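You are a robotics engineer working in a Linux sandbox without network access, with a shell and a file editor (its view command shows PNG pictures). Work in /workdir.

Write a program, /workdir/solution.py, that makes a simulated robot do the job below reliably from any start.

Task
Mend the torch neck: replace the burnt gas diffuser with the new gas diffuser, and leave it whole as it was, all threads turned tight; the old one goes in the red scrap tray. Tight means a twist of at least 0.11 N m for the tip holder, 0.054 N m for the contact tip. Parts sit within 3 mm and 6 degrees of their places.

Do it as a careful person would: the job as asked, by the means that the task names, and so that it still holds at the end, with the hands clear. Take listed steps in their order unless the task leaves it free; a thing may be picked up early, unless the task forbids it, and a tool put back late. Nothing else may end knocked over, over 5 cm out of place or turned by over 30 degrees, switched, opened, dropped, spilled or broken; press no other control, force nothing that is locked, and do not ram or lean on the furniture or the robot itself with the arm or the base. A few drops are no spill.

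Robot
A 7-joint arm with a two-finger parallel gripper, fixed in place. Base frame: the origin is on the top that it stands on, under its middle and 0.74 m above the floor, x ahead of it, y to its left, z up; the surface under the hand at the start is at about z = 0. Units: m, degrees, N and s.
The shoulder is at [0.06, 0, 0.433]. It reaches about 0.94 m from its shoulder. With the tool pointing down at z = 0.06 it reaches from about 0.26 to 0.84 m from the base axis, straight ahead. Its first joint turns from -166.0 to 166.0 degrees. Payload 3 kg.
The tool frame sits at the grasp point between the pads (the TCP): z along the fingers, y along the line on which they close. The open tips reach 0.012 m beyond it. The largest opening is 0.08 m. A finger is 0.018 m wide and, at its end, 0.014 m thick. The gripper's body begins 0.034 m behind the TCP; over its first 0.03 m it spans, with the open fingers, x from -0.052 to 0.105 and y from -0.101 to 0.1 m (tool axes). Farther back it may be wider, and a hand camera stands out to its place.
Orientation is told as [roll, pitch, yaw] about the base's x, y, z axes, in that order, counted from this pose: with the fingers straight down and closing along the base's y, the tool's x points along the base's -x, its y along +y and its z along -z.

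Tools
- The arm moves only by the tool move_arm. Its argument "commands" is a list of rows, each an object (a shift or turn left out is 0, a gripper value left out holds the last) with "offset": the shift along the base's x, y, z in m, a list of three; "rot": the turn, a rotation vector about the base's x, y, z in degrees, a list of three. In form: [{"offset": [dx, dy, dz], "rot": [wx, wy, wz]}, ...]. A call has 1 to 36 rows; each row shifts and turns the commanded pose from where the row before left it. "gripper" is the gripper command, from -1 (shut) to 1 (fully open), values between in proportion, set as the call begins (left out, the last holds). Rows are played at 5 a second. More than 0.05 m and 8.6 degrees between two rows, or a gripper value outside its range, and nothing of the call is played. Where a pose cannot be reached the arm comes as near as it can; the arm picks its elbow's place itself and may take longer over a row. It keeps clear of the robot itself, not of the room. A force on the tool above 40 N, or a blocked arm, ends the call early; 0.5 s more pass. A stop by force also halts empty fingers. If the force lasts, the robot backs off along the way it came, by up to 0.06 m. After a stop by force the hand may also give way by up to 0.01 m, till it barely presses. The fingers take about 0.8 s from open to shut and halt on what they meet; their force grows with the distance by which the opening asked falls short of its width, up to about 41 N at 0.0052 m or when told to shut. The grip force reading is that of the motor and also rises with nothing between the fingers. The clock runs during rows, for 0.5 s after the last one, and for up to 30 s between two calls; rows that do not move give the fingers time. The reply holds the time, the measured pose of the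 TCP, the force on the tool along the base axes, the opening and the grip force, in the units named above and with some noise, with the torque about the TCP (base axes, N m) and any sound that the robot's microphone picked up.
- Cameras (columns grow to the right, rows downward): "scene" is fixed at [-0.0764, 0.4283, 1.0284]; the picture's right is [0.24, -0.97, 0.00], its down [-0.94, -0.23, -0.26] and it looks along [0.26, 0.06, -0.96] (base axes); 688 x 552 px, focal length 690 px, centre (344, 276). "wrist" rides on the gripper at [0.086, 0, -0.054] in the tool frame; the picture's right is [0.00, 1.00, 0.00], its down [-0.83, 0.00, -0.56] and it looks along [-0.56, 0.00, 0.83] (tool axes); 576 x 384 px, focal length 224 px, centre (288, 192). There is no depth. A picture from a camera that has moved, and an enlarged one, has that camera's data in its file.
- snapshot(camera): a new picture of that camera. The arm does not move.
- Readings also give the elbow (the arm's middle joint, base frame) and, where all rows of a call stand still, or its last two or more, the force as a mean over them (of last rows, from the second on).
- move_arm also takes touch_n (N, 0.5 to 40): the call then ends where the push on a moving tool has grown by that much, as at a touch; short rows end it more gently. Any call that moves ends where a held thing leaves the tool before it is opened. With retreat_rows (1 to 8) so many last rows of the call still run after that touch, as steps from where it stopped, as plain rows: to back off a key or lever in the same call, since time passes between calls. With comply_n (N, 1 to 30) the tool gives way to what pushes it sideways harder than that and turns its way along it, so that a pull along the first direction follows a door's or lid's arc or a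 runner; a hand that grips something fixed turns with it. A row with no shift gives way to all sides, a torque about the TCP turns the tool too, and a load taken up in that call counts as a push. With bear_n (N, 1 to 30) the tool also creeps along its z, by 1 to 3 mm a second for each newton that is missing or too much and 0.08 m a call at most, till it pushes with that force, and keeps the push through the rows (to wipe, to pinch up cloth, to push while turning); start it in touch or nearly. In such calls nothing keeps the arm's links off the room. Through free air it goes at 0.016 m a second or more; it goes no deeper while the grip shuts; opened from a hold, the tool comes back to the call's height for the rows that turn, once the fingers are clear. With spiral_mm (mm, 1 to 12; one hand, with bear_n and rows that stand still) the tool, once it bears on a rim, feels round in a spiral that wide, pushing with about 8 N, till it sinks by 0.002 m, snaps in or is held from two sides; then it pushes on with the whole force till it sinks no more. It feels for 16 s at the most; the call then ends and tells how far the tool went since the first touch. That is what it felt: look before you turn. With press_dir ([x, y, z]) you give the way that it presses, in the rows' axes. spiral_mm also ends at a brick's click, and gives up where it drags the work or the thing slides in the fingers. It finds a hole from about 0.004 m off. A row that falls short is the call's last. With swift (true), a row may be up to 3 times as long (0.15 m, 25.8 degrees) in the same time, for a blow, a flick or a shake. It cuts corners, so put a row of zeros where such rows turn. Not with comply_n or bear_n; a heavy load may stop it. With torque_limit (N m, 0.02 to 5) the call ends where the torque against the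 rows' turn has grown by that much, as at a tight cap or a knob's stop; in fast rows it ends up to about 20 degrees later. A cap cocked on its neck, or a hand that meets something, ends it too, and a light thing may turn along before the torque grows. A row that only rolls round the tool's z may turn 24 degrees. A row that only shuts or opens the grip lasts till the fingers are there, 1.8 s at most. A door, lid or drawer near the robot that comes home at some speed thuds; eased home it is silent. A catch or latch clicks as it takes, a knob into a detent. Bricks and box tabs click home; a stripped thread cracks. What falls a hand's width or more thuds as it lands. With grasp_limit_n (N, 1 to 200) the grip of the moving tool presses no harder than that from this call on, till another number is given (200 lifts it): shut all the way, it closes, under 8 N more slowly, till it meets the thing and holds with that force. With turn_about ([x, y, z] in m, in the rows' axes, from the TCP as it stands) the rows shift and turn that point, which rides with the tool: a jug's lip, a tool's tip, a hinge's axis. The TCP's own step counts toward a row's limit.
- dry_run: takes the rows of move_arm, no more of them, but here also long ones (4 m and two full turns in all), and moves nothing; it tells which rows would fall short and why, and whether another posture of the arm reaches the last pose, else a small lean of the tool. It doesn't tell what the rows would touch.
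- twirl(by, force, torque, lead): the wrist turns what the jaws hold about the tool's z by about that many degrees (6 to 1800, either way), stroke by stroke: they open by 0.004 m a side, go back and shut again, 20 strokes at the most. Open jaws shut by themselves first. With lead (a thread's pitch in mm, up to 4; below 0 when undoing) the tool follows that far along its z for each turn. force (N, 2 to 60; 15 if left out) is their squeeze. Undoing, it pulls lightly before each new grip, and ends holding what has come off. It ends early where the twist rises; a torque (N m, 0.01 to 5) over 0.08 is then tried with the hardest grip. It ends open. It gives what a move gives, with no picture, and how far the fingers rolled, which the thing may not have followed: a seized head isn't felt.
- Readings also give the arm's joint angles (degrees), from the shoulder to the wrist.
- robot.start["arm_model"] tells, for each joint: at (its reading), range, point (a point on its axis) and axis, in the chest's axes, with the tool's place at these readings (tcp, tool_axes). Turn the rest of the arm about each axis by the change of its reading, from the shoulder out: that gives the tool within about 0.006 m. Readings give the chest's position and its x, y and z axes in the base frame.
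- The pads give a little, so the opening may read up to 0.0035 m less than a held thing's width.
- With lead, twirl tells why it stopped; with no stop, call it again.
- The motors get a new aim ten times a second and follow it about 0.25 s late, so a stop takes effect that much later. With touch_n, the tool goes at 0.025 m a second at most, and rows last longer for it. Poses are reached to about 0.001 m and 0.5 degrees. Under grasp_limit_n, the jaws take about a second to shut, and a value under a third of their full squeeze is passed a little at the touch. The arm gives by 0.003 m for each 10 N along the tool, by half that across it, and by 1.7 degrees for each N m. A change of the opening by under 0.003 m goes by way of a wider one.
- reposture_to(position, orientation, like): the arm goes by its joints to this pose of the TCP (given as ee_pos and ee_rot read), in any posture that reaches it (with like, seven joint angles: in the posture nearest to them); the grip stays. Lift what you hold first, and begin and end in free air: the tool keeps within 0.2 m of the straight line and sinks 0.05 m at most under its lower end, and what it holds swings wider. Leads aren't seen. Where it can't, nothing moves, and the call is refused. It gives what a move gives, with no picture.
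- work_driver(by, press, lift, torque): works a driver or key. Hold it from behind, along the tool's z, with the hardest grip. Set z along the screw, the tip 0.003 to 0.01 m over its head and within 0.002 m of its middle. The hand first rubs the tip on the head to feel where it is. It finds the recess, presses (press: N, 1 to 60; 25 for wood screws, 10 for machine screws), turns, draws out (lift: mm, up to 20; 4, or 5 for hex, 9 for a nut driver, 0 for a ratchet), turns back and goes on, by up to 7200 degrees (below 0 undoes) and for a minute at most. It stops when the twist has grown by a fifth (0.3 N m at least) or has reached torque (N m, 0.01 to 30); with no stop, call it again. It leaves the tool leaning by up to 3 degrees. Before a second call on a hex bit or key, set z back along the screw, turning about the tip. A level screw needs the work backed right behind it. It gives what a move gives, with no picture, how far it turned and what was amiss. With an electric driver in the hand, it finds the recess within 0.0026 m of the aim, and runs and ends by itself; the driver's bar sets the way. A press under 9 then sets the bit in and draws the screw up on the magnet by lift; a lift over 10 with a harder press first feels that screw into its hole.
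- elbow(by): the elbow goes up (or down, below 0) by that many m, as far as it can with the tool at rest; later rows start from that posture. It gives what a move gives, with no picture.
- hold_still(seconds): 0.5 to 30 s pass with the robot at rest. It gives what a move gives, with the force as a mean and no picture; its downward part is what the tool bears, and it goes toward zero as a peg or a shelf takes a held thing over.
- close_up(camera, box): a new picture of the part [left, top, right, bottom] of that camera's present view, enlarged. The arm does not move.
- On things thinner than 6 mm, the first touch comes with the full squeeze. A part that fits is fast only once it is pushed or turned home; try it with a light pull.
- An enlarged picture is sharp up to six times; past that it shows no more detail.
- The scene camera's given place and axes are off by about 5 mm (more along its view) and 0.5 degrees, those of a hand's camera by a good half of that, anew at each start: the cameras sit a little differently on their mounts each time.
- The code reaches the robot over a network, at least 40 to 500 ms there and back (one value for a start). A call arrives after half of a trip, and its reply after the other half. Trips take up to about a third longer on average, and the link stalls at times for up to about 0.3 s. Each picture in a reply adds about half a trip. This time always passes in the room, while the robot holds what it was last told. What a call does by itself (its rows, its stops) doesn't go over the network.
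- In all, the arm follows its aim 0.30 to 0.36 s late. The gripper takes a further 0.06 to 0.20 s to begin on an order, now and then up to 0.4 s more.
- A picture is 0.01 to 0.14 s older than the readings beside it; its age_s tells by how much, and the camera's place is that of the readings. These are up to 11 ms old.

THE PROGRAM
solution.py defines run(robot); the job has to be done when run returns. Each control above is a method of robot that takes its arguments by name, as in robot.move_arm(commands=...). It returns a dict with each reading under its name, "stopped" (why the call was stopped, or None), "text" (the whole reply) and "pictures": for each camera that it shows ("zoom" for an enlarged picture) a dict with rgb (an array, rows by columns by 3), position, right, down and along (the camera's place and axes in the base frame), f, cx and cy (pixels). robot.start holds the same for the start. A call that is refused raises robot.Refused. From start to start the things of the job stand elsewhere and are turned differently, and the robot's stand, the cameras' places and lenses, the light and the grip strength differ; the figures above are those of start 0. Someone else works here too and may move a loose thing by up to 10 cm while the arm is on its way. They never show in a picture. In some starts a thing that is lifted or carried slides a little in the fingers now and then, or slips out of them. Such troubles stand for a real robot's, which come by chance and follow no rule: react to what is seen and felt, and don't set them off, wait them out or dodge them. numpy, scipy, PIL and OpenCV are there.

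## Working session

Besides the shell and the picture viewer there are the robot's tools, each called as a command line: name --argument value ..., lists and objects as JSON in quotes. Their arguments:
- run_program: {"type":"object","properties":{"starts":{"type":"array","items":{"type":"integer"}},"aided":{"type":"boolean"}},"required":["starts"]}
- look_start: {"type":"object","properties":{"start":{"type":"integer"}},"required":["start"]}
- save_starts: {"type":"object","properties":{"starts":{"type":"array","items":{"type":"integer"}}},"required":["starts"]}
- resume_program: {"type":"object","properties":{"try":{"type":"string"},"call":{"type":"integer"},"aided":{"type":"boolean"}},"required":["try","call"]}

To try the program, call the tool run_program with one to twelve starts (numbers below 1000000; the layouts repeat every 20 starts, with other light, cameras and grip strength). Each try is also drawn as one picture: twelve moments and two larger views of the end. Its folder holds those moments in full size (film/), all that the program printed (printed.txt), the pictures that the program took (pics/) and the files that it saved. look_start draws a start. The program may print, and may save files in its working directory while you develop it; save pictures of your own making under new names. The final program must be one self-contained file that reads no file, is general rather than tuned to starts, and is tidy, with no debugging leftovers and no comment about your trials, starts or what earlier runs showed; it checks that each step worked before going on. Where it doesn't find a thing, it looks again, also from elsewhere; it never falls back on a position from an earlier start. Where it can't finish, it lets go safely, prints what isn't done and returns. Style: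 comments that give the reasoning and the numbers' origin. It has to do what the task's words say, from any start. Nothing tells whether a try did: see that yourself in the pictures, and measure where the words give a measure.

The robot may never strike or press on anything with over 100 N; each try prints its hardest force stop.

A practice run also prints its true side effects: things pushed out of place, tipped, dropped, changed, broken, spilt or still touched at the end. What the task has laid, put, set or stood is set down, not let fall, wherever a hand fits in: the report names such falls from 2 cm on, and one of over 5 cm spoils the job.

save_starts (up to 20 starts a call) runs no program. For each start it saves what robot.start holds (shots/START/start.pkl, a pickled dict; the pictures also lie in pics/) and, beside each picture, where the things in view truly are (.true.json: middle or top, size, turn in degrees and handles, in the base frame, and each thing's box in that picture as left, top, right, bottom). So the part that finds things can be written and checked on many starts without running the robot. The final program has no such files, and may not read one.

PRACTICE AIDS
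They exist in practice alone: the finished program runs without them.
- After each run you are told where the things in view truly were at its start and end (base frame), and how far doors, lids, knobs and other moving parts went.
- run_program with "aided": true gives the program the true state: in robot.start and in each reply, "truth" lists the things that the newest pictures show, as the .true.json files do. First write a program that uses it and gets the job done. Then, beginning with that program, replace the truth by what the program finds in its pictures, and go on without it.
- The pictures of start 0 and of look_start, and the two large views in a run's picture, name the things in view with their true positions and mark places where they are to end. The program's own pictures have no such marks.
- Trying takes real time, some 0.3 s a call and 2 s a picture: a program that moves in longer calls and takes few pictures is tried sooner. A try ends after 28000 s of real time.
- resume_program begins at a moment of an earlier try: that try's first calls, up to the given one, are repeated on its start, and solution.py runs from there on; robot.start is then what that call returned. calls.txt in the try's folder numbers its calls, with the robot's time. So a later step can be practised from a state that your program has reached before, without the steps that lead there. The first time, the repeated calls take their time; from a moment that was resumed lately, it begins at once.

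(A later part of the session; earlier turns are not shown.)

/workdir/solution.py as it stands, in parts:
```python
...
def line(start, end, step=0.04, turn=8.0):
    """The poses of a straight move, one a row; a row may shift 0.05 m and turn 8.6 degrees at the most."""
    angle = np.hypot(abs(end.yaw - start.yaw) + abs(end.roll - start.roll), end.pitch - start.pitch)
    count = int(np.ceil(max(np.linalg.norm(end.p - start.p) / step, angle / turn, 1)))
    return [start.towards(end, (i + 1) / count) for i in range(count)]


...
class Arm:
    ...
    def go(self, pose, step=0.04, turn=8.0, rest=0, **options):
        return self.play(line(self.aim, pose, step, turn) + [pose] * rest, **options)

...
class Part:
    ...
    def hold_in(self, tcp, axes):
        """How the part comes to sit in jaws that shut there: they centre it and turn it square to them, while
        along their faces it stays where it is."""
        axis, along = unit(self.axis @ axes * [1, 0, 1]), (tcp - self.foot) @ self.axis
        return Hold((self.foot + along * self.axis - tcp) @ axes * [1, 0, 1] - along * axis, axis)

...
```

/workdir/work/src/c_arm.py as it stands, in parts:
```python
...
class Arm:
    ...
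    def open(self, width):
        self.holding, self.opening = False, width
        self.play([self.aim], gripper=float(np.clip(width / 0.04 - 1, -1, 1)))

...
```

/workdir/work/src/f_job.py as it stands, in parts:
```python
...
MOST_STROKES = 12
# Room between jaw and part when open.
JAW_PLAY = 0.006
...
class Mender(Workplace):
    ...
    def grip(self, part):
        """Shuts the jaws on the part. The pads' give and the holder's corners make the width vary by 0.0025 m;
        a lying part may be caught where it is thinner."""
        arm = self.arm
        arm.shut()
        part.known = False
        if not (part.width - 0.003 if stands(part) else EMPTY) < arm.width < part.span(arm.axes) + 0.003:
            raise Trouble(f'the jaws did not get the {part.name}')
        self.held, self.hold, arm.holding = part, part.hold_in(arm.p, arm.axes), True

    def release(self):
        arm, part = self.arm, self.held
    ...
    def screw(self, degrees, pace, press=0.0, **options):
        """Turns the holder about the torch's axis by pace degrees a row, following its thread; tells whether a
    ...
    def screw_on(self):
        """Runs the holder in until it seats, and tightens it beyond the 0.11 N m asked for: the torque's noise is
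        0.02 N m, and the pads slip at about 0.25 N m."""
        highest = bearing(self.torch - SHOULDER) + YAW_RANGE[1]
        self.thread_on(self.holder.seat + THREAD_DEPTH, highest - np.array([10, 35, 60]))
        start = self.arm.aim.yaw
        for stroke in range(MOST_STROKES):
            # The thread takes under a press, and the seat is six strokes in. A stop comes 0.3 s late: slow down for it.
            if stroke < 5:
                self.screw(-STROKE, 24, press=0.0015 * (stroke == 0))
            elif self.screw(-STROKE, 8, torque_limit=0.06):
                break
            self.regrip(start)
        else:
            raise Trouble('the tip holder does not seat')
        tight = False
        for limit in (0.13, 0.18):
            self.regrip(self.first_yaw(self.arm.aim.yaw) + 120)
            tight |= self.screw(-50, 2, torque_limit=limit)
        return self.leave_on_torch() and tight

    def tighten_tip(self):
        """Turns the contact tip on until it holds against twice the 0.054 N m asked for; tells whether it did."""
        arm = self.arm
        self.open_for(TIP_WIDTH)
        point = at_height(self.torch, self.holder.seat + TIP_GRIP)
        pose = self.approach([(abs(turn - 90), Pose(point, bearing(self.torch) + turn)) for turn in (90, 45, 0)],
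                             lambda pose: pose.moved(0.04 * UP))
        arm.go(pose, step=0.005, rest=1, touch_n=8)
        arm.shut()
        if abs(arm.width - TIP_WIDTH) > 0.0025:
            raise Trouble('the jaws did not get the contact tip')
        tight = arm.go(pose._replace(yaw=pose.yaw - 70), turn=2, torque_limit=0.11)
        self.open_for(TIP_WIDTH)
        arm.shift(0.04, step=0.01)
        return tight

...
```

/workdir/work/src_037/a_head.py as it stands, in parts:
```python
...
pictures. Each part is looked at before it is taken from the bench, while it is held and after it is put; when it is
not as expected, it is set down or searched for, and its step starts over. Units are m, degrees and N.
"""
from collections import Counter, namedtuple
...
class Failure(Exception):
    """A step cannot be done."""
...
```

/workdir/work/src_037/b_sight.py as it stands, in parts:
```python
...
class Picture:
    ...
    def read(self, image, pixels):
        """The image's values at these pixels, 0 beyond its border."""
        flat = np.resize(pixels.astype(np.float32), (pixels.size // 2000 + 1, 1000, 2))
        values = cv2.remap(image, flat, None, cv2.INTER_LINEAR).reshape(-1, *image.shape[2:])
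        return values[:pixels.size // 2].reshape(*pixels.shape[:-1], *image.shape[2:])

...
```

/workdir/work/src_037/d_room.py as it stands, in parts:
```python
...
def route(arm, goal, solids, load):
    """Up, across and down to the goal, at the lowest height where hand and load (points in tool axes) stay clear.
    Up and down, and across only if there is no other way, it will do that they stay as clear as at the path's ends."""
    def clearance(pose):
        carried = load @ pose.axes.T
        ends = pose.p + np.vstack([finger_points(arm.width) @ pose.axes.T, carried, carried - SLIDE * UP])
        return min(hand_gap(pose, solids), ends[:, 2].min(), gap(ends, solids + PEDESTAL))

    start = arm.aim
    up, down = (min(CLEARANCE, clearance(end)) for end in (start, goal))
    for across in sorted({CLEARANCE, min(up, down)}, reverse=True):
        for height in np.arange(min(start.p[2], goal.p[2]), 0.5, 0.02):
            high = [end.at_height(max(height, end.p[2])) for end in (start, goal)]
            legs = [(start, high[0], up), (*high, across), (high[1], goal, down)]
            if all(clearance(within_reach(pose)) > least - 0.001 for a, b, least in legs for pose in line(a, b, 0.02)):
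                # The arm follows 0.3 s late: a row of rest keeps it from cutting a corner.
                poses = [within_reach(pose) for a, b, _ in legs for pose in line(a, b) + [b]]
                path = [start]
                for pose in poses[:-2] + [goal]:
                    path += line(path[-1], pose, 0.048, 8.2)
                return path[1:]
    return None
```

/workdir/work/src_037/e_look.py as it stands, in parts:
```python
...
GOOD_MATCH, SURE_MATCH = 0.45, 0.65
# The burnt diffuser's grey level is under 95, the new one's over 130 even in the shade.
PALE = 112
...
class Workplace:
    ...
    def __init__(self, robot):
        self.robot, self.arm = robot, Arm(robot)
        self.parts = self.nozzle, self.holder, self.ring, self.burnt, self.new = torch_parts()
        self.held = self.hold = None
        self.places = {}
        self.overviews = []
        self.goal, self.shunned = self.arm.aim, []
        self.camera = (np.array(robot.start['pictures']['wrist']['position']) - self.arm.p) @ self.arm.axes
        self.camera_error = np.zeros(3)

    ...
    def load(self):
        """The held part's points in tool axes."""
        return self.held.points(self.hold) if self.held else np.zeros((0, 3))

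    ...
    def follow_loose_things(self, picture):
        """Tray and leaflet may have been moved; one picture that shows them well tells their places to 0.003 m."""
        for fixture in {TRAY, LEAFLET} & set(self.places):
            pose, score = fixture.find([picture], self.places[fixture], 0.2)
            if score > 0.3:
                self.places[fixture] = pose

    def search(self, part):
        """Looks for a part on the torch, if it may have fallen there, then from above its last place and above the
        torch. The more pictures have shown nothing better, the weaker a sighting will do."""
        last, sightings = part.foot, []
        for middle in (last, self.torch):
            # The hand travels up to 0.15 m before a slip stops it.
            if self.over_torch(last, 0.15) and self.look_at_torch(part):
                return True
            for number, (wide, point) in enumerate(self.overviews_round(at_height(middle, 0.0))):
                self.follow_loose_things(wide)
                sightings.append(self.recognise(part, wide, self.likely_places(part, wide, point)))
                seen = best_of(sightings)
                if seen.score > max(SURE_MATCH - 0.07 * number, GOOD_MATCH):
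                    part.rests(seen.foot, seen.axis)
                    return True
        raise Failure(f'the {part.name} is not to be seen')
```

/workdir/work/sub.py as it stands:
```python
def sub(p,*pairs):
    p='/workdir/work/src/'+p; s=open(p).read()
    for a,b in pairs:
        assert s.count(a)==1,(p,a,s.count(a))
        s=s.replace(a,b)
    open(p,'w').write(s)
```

View /workdir/work/a.png

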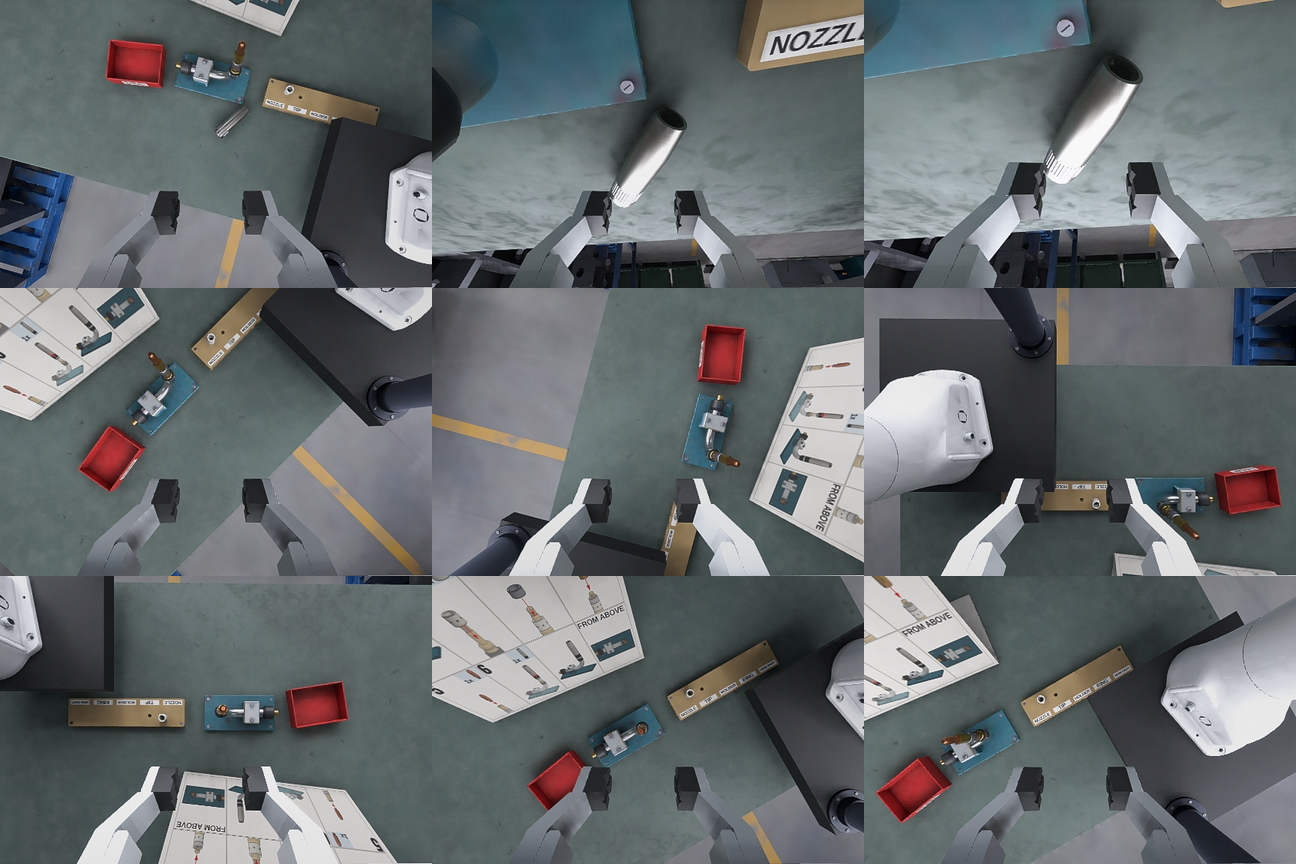

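```bash
cd /workdir; python - <<'E'
import glob,re,json,numpy as np
for d in sorted(glob.glob('runs/0[23]*_start*')):
    try: T=open(d+'/trace.txt').read().split('\n'); L=json.load(open(d+'/log.json'))
    except Exception: continue
    NAMES={'nozzle':'gas nozzle','tip holder':'tip holder','spatter ring':'spatter ring','burnt diffuser':'burnt gas diffuser','new diffuser':'new gas diffuser'}
    for i,l in enumerate(T):
        if 'FORCED DROP' in l or ('left the tool' in l and 'FORCED' not in T[i-1]):
            m=re.search(r'\[(-?[\d.]+), (-?[\d.]+), (-?[\d.]+)\]',l)
            nxt=[x for x in T[i:i+12] if 'search:' in x]
            if not m or not nxt: continue
            p=np.array([float(x) for x in m.groups()]); mm=re.search(r'pic(\d+)\] search:(.*)',nxt[0])
            if not mm: continue
            k=int(mm[1]); name=mm[2].strip()
            pos=[]
            for e in L[k:k+14]:
                t=[t for t in e['truth'] if t['name']==NAMES[name]]
                if t and (not pos or np.abs(np.subtract(t[0]['centre'],pos[-1][0])).max()>.003): pos.append((t[0]['centre'],t[0]['tilt']))
            print(d[5:],'F' if 'FORCED' in l else 'N',name,p.round(2),[(np.round(c,2).tolist(),t) for c,t in pos[:3]])
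E
```

```text
028_start19 N spatter ring [0.34 0.58 0.2 ] [([0.4, 0.45, 0.0], 0)]
028_start8 N tip holder [-0.15  0.45  0.2 ] [([-0.04, 0.52, 0.01], 95)]
030_start0 F nozzle [0.03 0.55 0.27] [([0.12, 0.55, 0.05], 0)]
030_start0 N nozzle [0.03 0.55 0.27] [([0.12, 0.55, 0.05], 0)]
030_start0 F new diffuser [0.19 0.55 0.2 ] [([0.2, 0.48, 0.01], 0)]
030_start0 N new diffuser [0.19 0.55 0.2 ] [([0.2, 0.48, 0.01], 0)]
030_start0 N tip holder [0.05 0.41 0.07] [([0.07, 0.41, 0.01], 0)]
030_start1 F tip holder [0.16 0.38 0.22] [([0.2, 0.45, 0.01], 0)]
030_start1 F spatter ring [0.24 0.5  0.2 ] [([0.31, 0.48, 0.0], 0), ([0.24, 0.5, 0.19], 0), ([0.24, 0.5, 0.12], 0)]
030_start1 N spatter ring [0.24 0.5  0.2 ] [([0.31, 0.48, 0.0], 0), ([0.24, 0.5, 0.19], 0), ([0.24, 0.5, 0.12], 0)]
030_start14 F spatter ring [0.03 0.47 0.19] [([0.11, 0.51, 0.0], 0), ([0.19, 0.55, 0.18], 0), ([0.19, 0.55, 0.12], 0)]
030_start14 F nozzle [0.19 0.55 0.29] [([0.15, 0.58, 0.03], 66)]
030_start14 N nozzle [0.19 0.55 0.29] [([0.15, 0.58, 0.03], 66)]
030_start15 F burnt diffuser [0.16 0.68 0.19] [([0.08, 0.68, 0.01], 0), ([0.14, 0.76, 0.12], 12), ([0.14, 0.76, 0.01], 0)]
030_start15 F tip holder [0.19 0.55 0.21] [([0.25, 0.55, 0.01], 0)]
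030_start15 N tip holder [0.19 0.55 0.21] [([0.25, 0.55, 0.01], 0)]
030_start16 F nozzle [0.45 0.34 0.28] [([0.52, 0.26, 0.14], 2)]
030_start16 N nozzle [0.45 0.34 0.28] [([0.52, 0.26, 0.14], 2)]
030_start17 F tip holder [0.4  0.4  0.18] [([0.38, 0.42, 0.01], 95)]
030_start17 F new diffuser [0.24 0.4  0.19] [([0.25, 0.35, 0.01], 0)]
030_start17 N new diffuser [0.24 0.4  0.19] [([0.25, 0.35, 0.01], 0)]
030_start2 N nozzle [0.55 0.19 0.25] [([0.55, 0.19, 0.14], 2), ([0.55, 0.03, 0.09], 1), ([0.55, 0.03, 0.05], 0)]
030_start2 N tip holder [0.55 0.19 0.21] [([0.56, 0.07, 0.01], 95)]
030_start2 F spatter ring [0.65 0.11 0.2 ] [([0.58, 0.17, 0.01], 0)]
030_start2 N spatter ring [0.65 0.11 0.2 ] [([0.58, 0.17, 0.01], 0)]
030_start3 F burnt diffuser [0.25 0.68 0.19] [([0.22, 0.57, 0.02], 0)]
030_start3 F tip holder [0.19 0.45 0.21] [([0.25, 0.47, 0.01], 0)]
030_start3 N tip holder [0.19 0.45 0.21] [([0.25, 0.47, 0.01], 0)]
030_start4 F nozzle [0.11 0.48 0.3 ] [([0.12, 0.47, 0.01], 90)]
030_start4 N nozzle [0.11 0.48 0.3 ] [([0.12, 0.47, 0.01], 90)]
030_start4 N tip holder [0.38 0.42 0.18] [([0.29, 0.51, 0.01], 98)]
030_start4 F burnt diffuser [0.21 0.54 0.21] [([0.18, 0.54, 0.01], 180)]
030_start5 F tip holder [-0.    0.54  0.21] [([0.1, 0.48, 0.01], 0)]
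030_start5 F new diffuser [0.24 0.4  0.2 ] [([0.65, 0.3, 0.01], 90)]
030_start5 N new diffuser [0.24 0.4  0.2 ] [([0.65, 0.3, 0.01], 90)]
030_start6 F nozzle [0.03 0.46 0.29] [([0.11, 0.36, 0.01], 90)]
030_start6 N nozzle [0.03 0.46 0.29] [([0.11, 0.36, 0.01], 90)]
030_start7 F tip holder [0.16 0.39 0.21] [([0.22, 0.47, 0.02], 0)]
030_start7 F spatter ring [0.24 0.5  0.2 ] [([0.19, 0.44, 0.0], 0)]
030_start7 N spatter ring [0.24 0.5  0.2 ] [([0.19, 0.44, 0.0], 0)]
033_start0 F nozzle [0.03 0.55 0.3 ] [([-0.01, 0.44, 0.01], 90), ([0.03, 0.55, 0.09], 0), ([0.03, 0.55, 0.05], 0)]
033_start0 N nozzle [0.03 0.55 0.3 ] [([-0.01, 0.44, 0.01], 90), ([0.03, 0.55, 0.09], 0), ([0.03, 0.55, 0.05], 0)]
033_start0 F new diffuser [0.19 0.55 0.19] [([0.21, 0.53, 0.02], 0)]
033_start0 N new diffuser [0.19 0.55 0.19] [([0.21, 0.53, 0.02], 0)]
033_start1 N nozzle [0.08 0.5  0.22] [([0.13, 0.44, 0.01], 90)]
033_start1 F tip holder [0.14 0.36 0.22] [([0.2, 0.44, 0.01], 0)]
033_start1 N tip holder [0.14 0.36 0.22] [([0.2, 0.44, 0.01], 0)]
033_start1 F spatter ring [0.24 0.5  0.2 ] [([0.34, 0.5, 0.0], 0)]
033_start1 N spatter ring [0.24 0.5  0.2 ] [([0.34, 0.5, 0.0], 0)]
033_start14 F spatter ring [0.03 0.47 0.2 ] [([0.13, 0.52, 0.0], 0), ([-0.07, 0.43, 0.05], 0), ([-0.07, 0.43, 0.0], 0)]
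033_start14 F nozzle [0.19 0.55 0.29] [([0.12, 0.49, 0.01], 90), ([0.03, 0.55, 0.09], 4), ([0.04, 0.55, 0.05], 0)]
033_start14 N nozzle [0.19 0.55 0.29] [([0.12, 0.49, 0.01], 90), ([0.03, 0.55, 0.09], 4), ([0.04, 0.55, 0.05], 0)]
033_start15 F burnt diffuser [0.15 0.78 0.21] [([-0.05, 0.83, 0.01], 0)]
033_start15 F tip holder [0.19 0.55 0.21] [([0.28, 0.55, 0.01], 0)]
033_start15 N tip holder [0.19 0.55 0.21] [([0.28, 0.55, 0.01], 0)]
033_start16 F nozzle [0.45 0.35 0.28] [([0.52, 0.26, 0.14], 2), ([0.42, 0.37, 0.09], 2), ([0.42, 0.38, 0.05], 0)]
033_start16 N nozzle [0.45 0.35 0.28] [([0.52, 0.26, 0.14], 2), ([0.42, 0.37, 0.09], 2), ([0.42, 0.38, 0.05], 0)]
033_start16 F burnt diffuser [0.6  0.37 0.19] [([0.4, 0.28, 0.01], 180)]
033_start17 N nozzle [0.08 0.4  0.23] [([0.11, 0.26, 0.01], 90)]
033_start2 F spatter ring [0.47 0.02 0.2 ] [([0.51, 0.12, 0.0], 0), ([0.46, -0.02, 0.0], 0), ([0.43, -0.05, 0.05], 0)]
033_start2 N spatter ring [ 0.43 -0.06  0.06] [([0.46, -0.02, 0.0], 0), ([0.43, -0.05, 0.05], 0), ([0.43, -0.05, 0.0], 0)]
033_start2 F nozzle [0.55 0.19 0.29] [([0.55, 0.14, 0.02], 82)]
033_start2 N nozzle [0.55 0.19 0.29] [([0.55, 0.14, 0.02], 82)]
033_start3 F burnt diffuser [0.24 0.64 0.19] [([0.22, 0.56, 0.02], 0)]
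033_start3 F tip holder [0.19 0.45 0.21] [([0.28, 0.47, 0.01], 0)]
033_start3 N tip holder [0.19 0.45 0.21] [([0.28, 0.47, 0.01], 0)]
033_start4 F nozzle [0.11 0.48 0.3 ] [([0.04, 0.46, 0.01], 90)]
033_start4 N nozzle [0.11 0.48 0.3 ] [([0.04, 0.46, 0.01], 90)]
033_start4 F burnt diffuser [0.18 0.58 0.19] [([0.24, 0.5, 0.11], 0), ([0.14, 0.63, 0.12], 0), ([0.14, 0.63, 0.01], 0)]
033_start5 F tip holder [-0.02  0.54  0.19] [([0.07, 0.49, 0.01], 0), ([-0.02, 0.54, 0.06], 0), ([-0.02, 0.54, 0.01], 0)]
033_start5 F new diffuser [0.24 0.4  0.2 ] [([0.26, 0.36, 0.02], 0), ([0.36, 0.22, 0.05], 0), ([0.36, 0.22, 0.01], 0)]
033_start5 N new diffuser [0.24 0.4  0.2 ] [([0.26, 0.36, 0.02], 0), ([0.36, 0.22, 0.05], 0), ([0.36, 0.22, 0.01], 0)]
033_start6 F nozzle [0.03 0.46 0.3 ] [([-0.25, 0.22, -0.73], 90)]
033_start6 N nozzle [0.03 0.46 0.3 ] [([-0.25, 0.22, -0.73], 90)]
033_start7 F tip holder [0.16 0.39 0.21] [([0.24, 0.5, 0.14], 0), ([0.22, 0.47, 0.02], 0)]
033_start7 F spatter ring [0.24 0.5  0.2 ] [([0.16, 0.58, 0.0], 0), ([0.24, 0.5, 0.19], 3), ([0.24, 0.5, 0.12], 0)]
033_start7 N spatter ring [0.24 0.5  0.2 ] [([0.16, 0.58, 0.0], 0), ([0.24, 0.5, 0.19], 3), ([0.24, 0.5, 0.12], 0)]
033_start7 N nozzle [0.08 0.5  0.3 ] [([0.08, 0.45, 0.01], 90)]
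034_start16 N tip holder [0.66 0.32 0.03] [([0.64, 0.35, 0.01], 95)]
034_start16 N tip holder [0.49 0.14 0.04] [([0.48, 0.13, 0.01], 95), ([0.46, -0.01, 0.04], 77)]
034_start3 N nozzle [0.26 0.56 0.04] [([0.25, 0.48, 0.01], 90), ([0.45, 0.53, 0.01], 90)]
034_start3 N nozzle [0.25 0.49 0.25] [([0.45, 0.53, 0.01], 90)]
035_start2 N nozzle [0.55 0.03 0.13] [([0.52, 0.01, 0.05], 0), ([0.55, 0.03, 0.09], 1), ([0.55, 0.03, 0.05], 0)]
035_start3 N nozzle [0.03 0.45 0.11] [([0.06, 0.49, 0.01], 90), ([0.03, 0.44, 0.01], 90)]
035_start3 N nozzle [0.08 0.51 0.42] [([0.03, 0.44, 0.01], 90), ([0.03, 0.45, 0.09], 0), ([0.03, 0.45, 0.05], 0)]
035_start9 N nozzle [ 0.33 -0.2   0.13] [([0.5, -0.07, 0.01], 90), ([0.62, -0.42, 0.01], 90), ([0.59, -0.4, 0.01], 90)]
038_start34 N nozzle [0.03 0.55 0.11] [([-0.04, 0.55, 0.01], 90), ([0.03, 0.55, 0.09], 0), ([0.03, 0.55, 0.05], 0)]
038_start34 N nozzle [0.03 0.55 0.11] [([0.02, 0.54, 0.05], 0), ([0.19, 0.55, 0.27], 0), ([0.19, 0.55, 0.13], 0)]
```

```bash
cd /workdir/work; cat lib.py; cat t_search.py; cat data.py | head -50; cat ../runs/043_start31/pics/097_zoom.json; ls ../runs/043_start31/pics | grep zoom.json | sort -n | sed -n 1,80p | tr -d '_zoom.json' | tr '\n' ' '
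```

```text
import sys; sys.path.insert(0,'/workdir/work')
from data import *
import os
exec(''.join(open('/workdir/work/src/'+f).read() for f in ('a_head.py','c_arm.py','d_room.py','b_sight.py','b_parts.py') if os.path.exists('/workdir/work/src/'+f)))
def axes_of(rot): return Rotation.from_euler('xyz',rot,degrees=True).as_matrix()@TOOL_DOWN
def hulls(e):
    A=axes_of(e['rot']); p=np.array(e['p']); F=finger_points(e['w']); 
    H=[F[F[:,1]>0],F[F[:,1]<0],box((-.05,.02),(-.1,.1),(-.04,-.045))]
    pad=box(*[(-.002,.002)]*3)
    return [(h[:,None]+pad).reshape(-1,3)@A.T+p for h in H]
def pic(f,e=None,off=np.zeros(3)):
    c=load(f)
    if e is None or f.endswith('scene.png'): return Picture(c)
    return Picture(c,axes_of(e['rot'])@off,hulls(e))
def rgb(p): return np.clip(np.exp(p.log)-6,0,255).astype(np.uint8)[:,:,::-1].copy()
def dots(im,p,P,col=(0,255,255)):
    for u,v in p.pixels(P).reshape(-1,2):
        if abs(u)<3000 and abs(v)<3000: cv2.circle(im,(int(round(u)),int(round(v))),1,col,-1)
def sheet(ims,cols,sc=1,out='/workdir/work/a.png'):
    h=max(i.shape[0] for i in ims); w=max(i.shape[1] for i in ims)
    M=np.zeros((h*((len(ims)+cols-1)//cols),w*cols,3),np.uint8)
    for k,i in enumerate(ims): M[k//cols*h:k//cols*h+i.shape[0],k%cols*w:k%cols*w+i.shape[1]]=i
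    cv2.imwrite(out,cv2.resize(M,None,fx=sc,fy=sc,interpolation=cv2.INTER_AREA))
def draw(im,p,part,foot,axis,col=(0,255,255)):
    m,s=part.outline(np.array([foot],float),np.array([axis],float),p.eye)
    for a,b in zip(p.pixels(m[0]-s[0]*.25),p.pixels(m[0]+s[0]*.25)):
        if np.linalg.norm(a-b)>0: cv2.line(im,tuple((a*8).round().astype(int)),tuple((b*8).round().astype(int)),col,1,cv2.LINE_AA,3)
def ppm(p,P): return p.focal/np.linalg.norm(P-p.eye)
def stand(p,part,guess,reach,step=.002):
    k=ppm(p,guess); z=guess[2]
    return climb(lambda q,share: part.match(p,np.column_stack([q,0*q[:,0]+z]),UP,k*max(.0012*share,.00025)),patch(guess,reach,step),np.array([step,step]))
NOZ,HOLD,RING,OLD,NEW=torch_parts()
def floor_of(t):
    T=at_height(t['gas nozzle']['centre'],0) if 'tip holder' not in t else at_height(t['contact tip']['centre'],0); u=t['contact tip' if 'contact tip' in t else 'gas nozzle']['yaw']+180
    def floor(q):
        l=(np.column_stack([q,0*q[:,0]])-T)@spin(u)
        return np.where((abs(l[:,0]+.237)<.145)&(abs(l[:,1])<.035),.014,np.where((abs(l[:,0]-.0485)<.089)&(abs(l[:,1])<.044),.006,0.))
    return floor,T
import sys; sys.path.insert(0,'/workdir/work')
from lib import *
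import time
exec(open('/workdir/work/src/e_look.py').read()+open('/workdir/work/src/f_job.py').read())
class FR:
    def __init__(s,n): s.start=pickle.load(open(f'/workdir/shots/{n}/start.pkl','rb'))
def job(n,e):
    J=Mender(FR(n)); J.places={f:np.array(e['places'][f.colour]) for f in (TORCH,TRAY,RACK,LEAFLET) if f.colour in e['places']}
    for p in J.parts[:4]: p.rests(at_height(J.torch,p.seat))
    return J
if __name__=='__main__':
  for n in (1,2,3,4,5,6,9,10,11,12,14):
    for f,e,t in shots(f'025_start{n}','search:new diffuser',cam='wrist'):
        J=job(n,e); p=pic(f,e,np.array(e['err'])); c=np.array(t['new gas diffuser']['centre']); t0=time.time()
        L=list(J.likely_places(J.new,p,J.torch,.5))
        print(n,c,[round(1000*np.linalg.norm((q-c)[:2])) for q in L],round(time.time()-t0,1))
        J.new.rests(c-.008*UP); t0=time.time(); G=sorted(J.all_grasps(J.new),key=lambda o:o[0]); print('    ',len(G),[(round(c),round(g.yaw),g.pitch,g.roll) for c,g in G[:5]],round(time.time()-t0,1))
        break
import json,glob,numpy as np,sys,pickle
sys.path.insert(0,'/workdir/work')
from geo import load
def shots(pattern,tag=None,kind=None,cam=None):
    """yields (file, log entry, truth dict)"""
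    for r in sorted(glob.glob('/workdir/runs/'+pattern)):
        try: L=json.load(open(r+'/log.json'))
        except Exception: continue
        P=[p for p in sorted(glob.glob(r+'/pics/*.png'),key=lambda p:int(p.split('/')[-1].split('_')[0])) if not p.split('/')[-1].startswith('000_')]
        for f,e in zip(P,L):
            if (tag is None or e['tag']==tag) and (cam is None or f.endswith(cam+'.png')):
                yield f,e,{t['name']:t for t in e['truth']}
{"position": [0.0395, 0.4644, 0.4401], "right": [-0.7075, -0.7067, 0.001], "down": [-0.7067, 0.7075, 0.0028], "along": [-0.0027, 0.0013, -1.0], "f": 1033.9, "cx": 692.8, "cy": 263.7, "age_s": 0.046}023 028 033 038 039 040 041 066 068 075 097 098 100 101 103 104 105 107 109 110 115 116 117 119 121 122 129 130 131 132 133 135 136 137 139 145 146 147 148 150 151 152 153 154 155 157 158 162 163 165 166 167 168 169 170 172 173 177 178 179 180 181 183 184 185 186 187 189 190 194 195 196 197 199 200 201 202 203 204 208 
```

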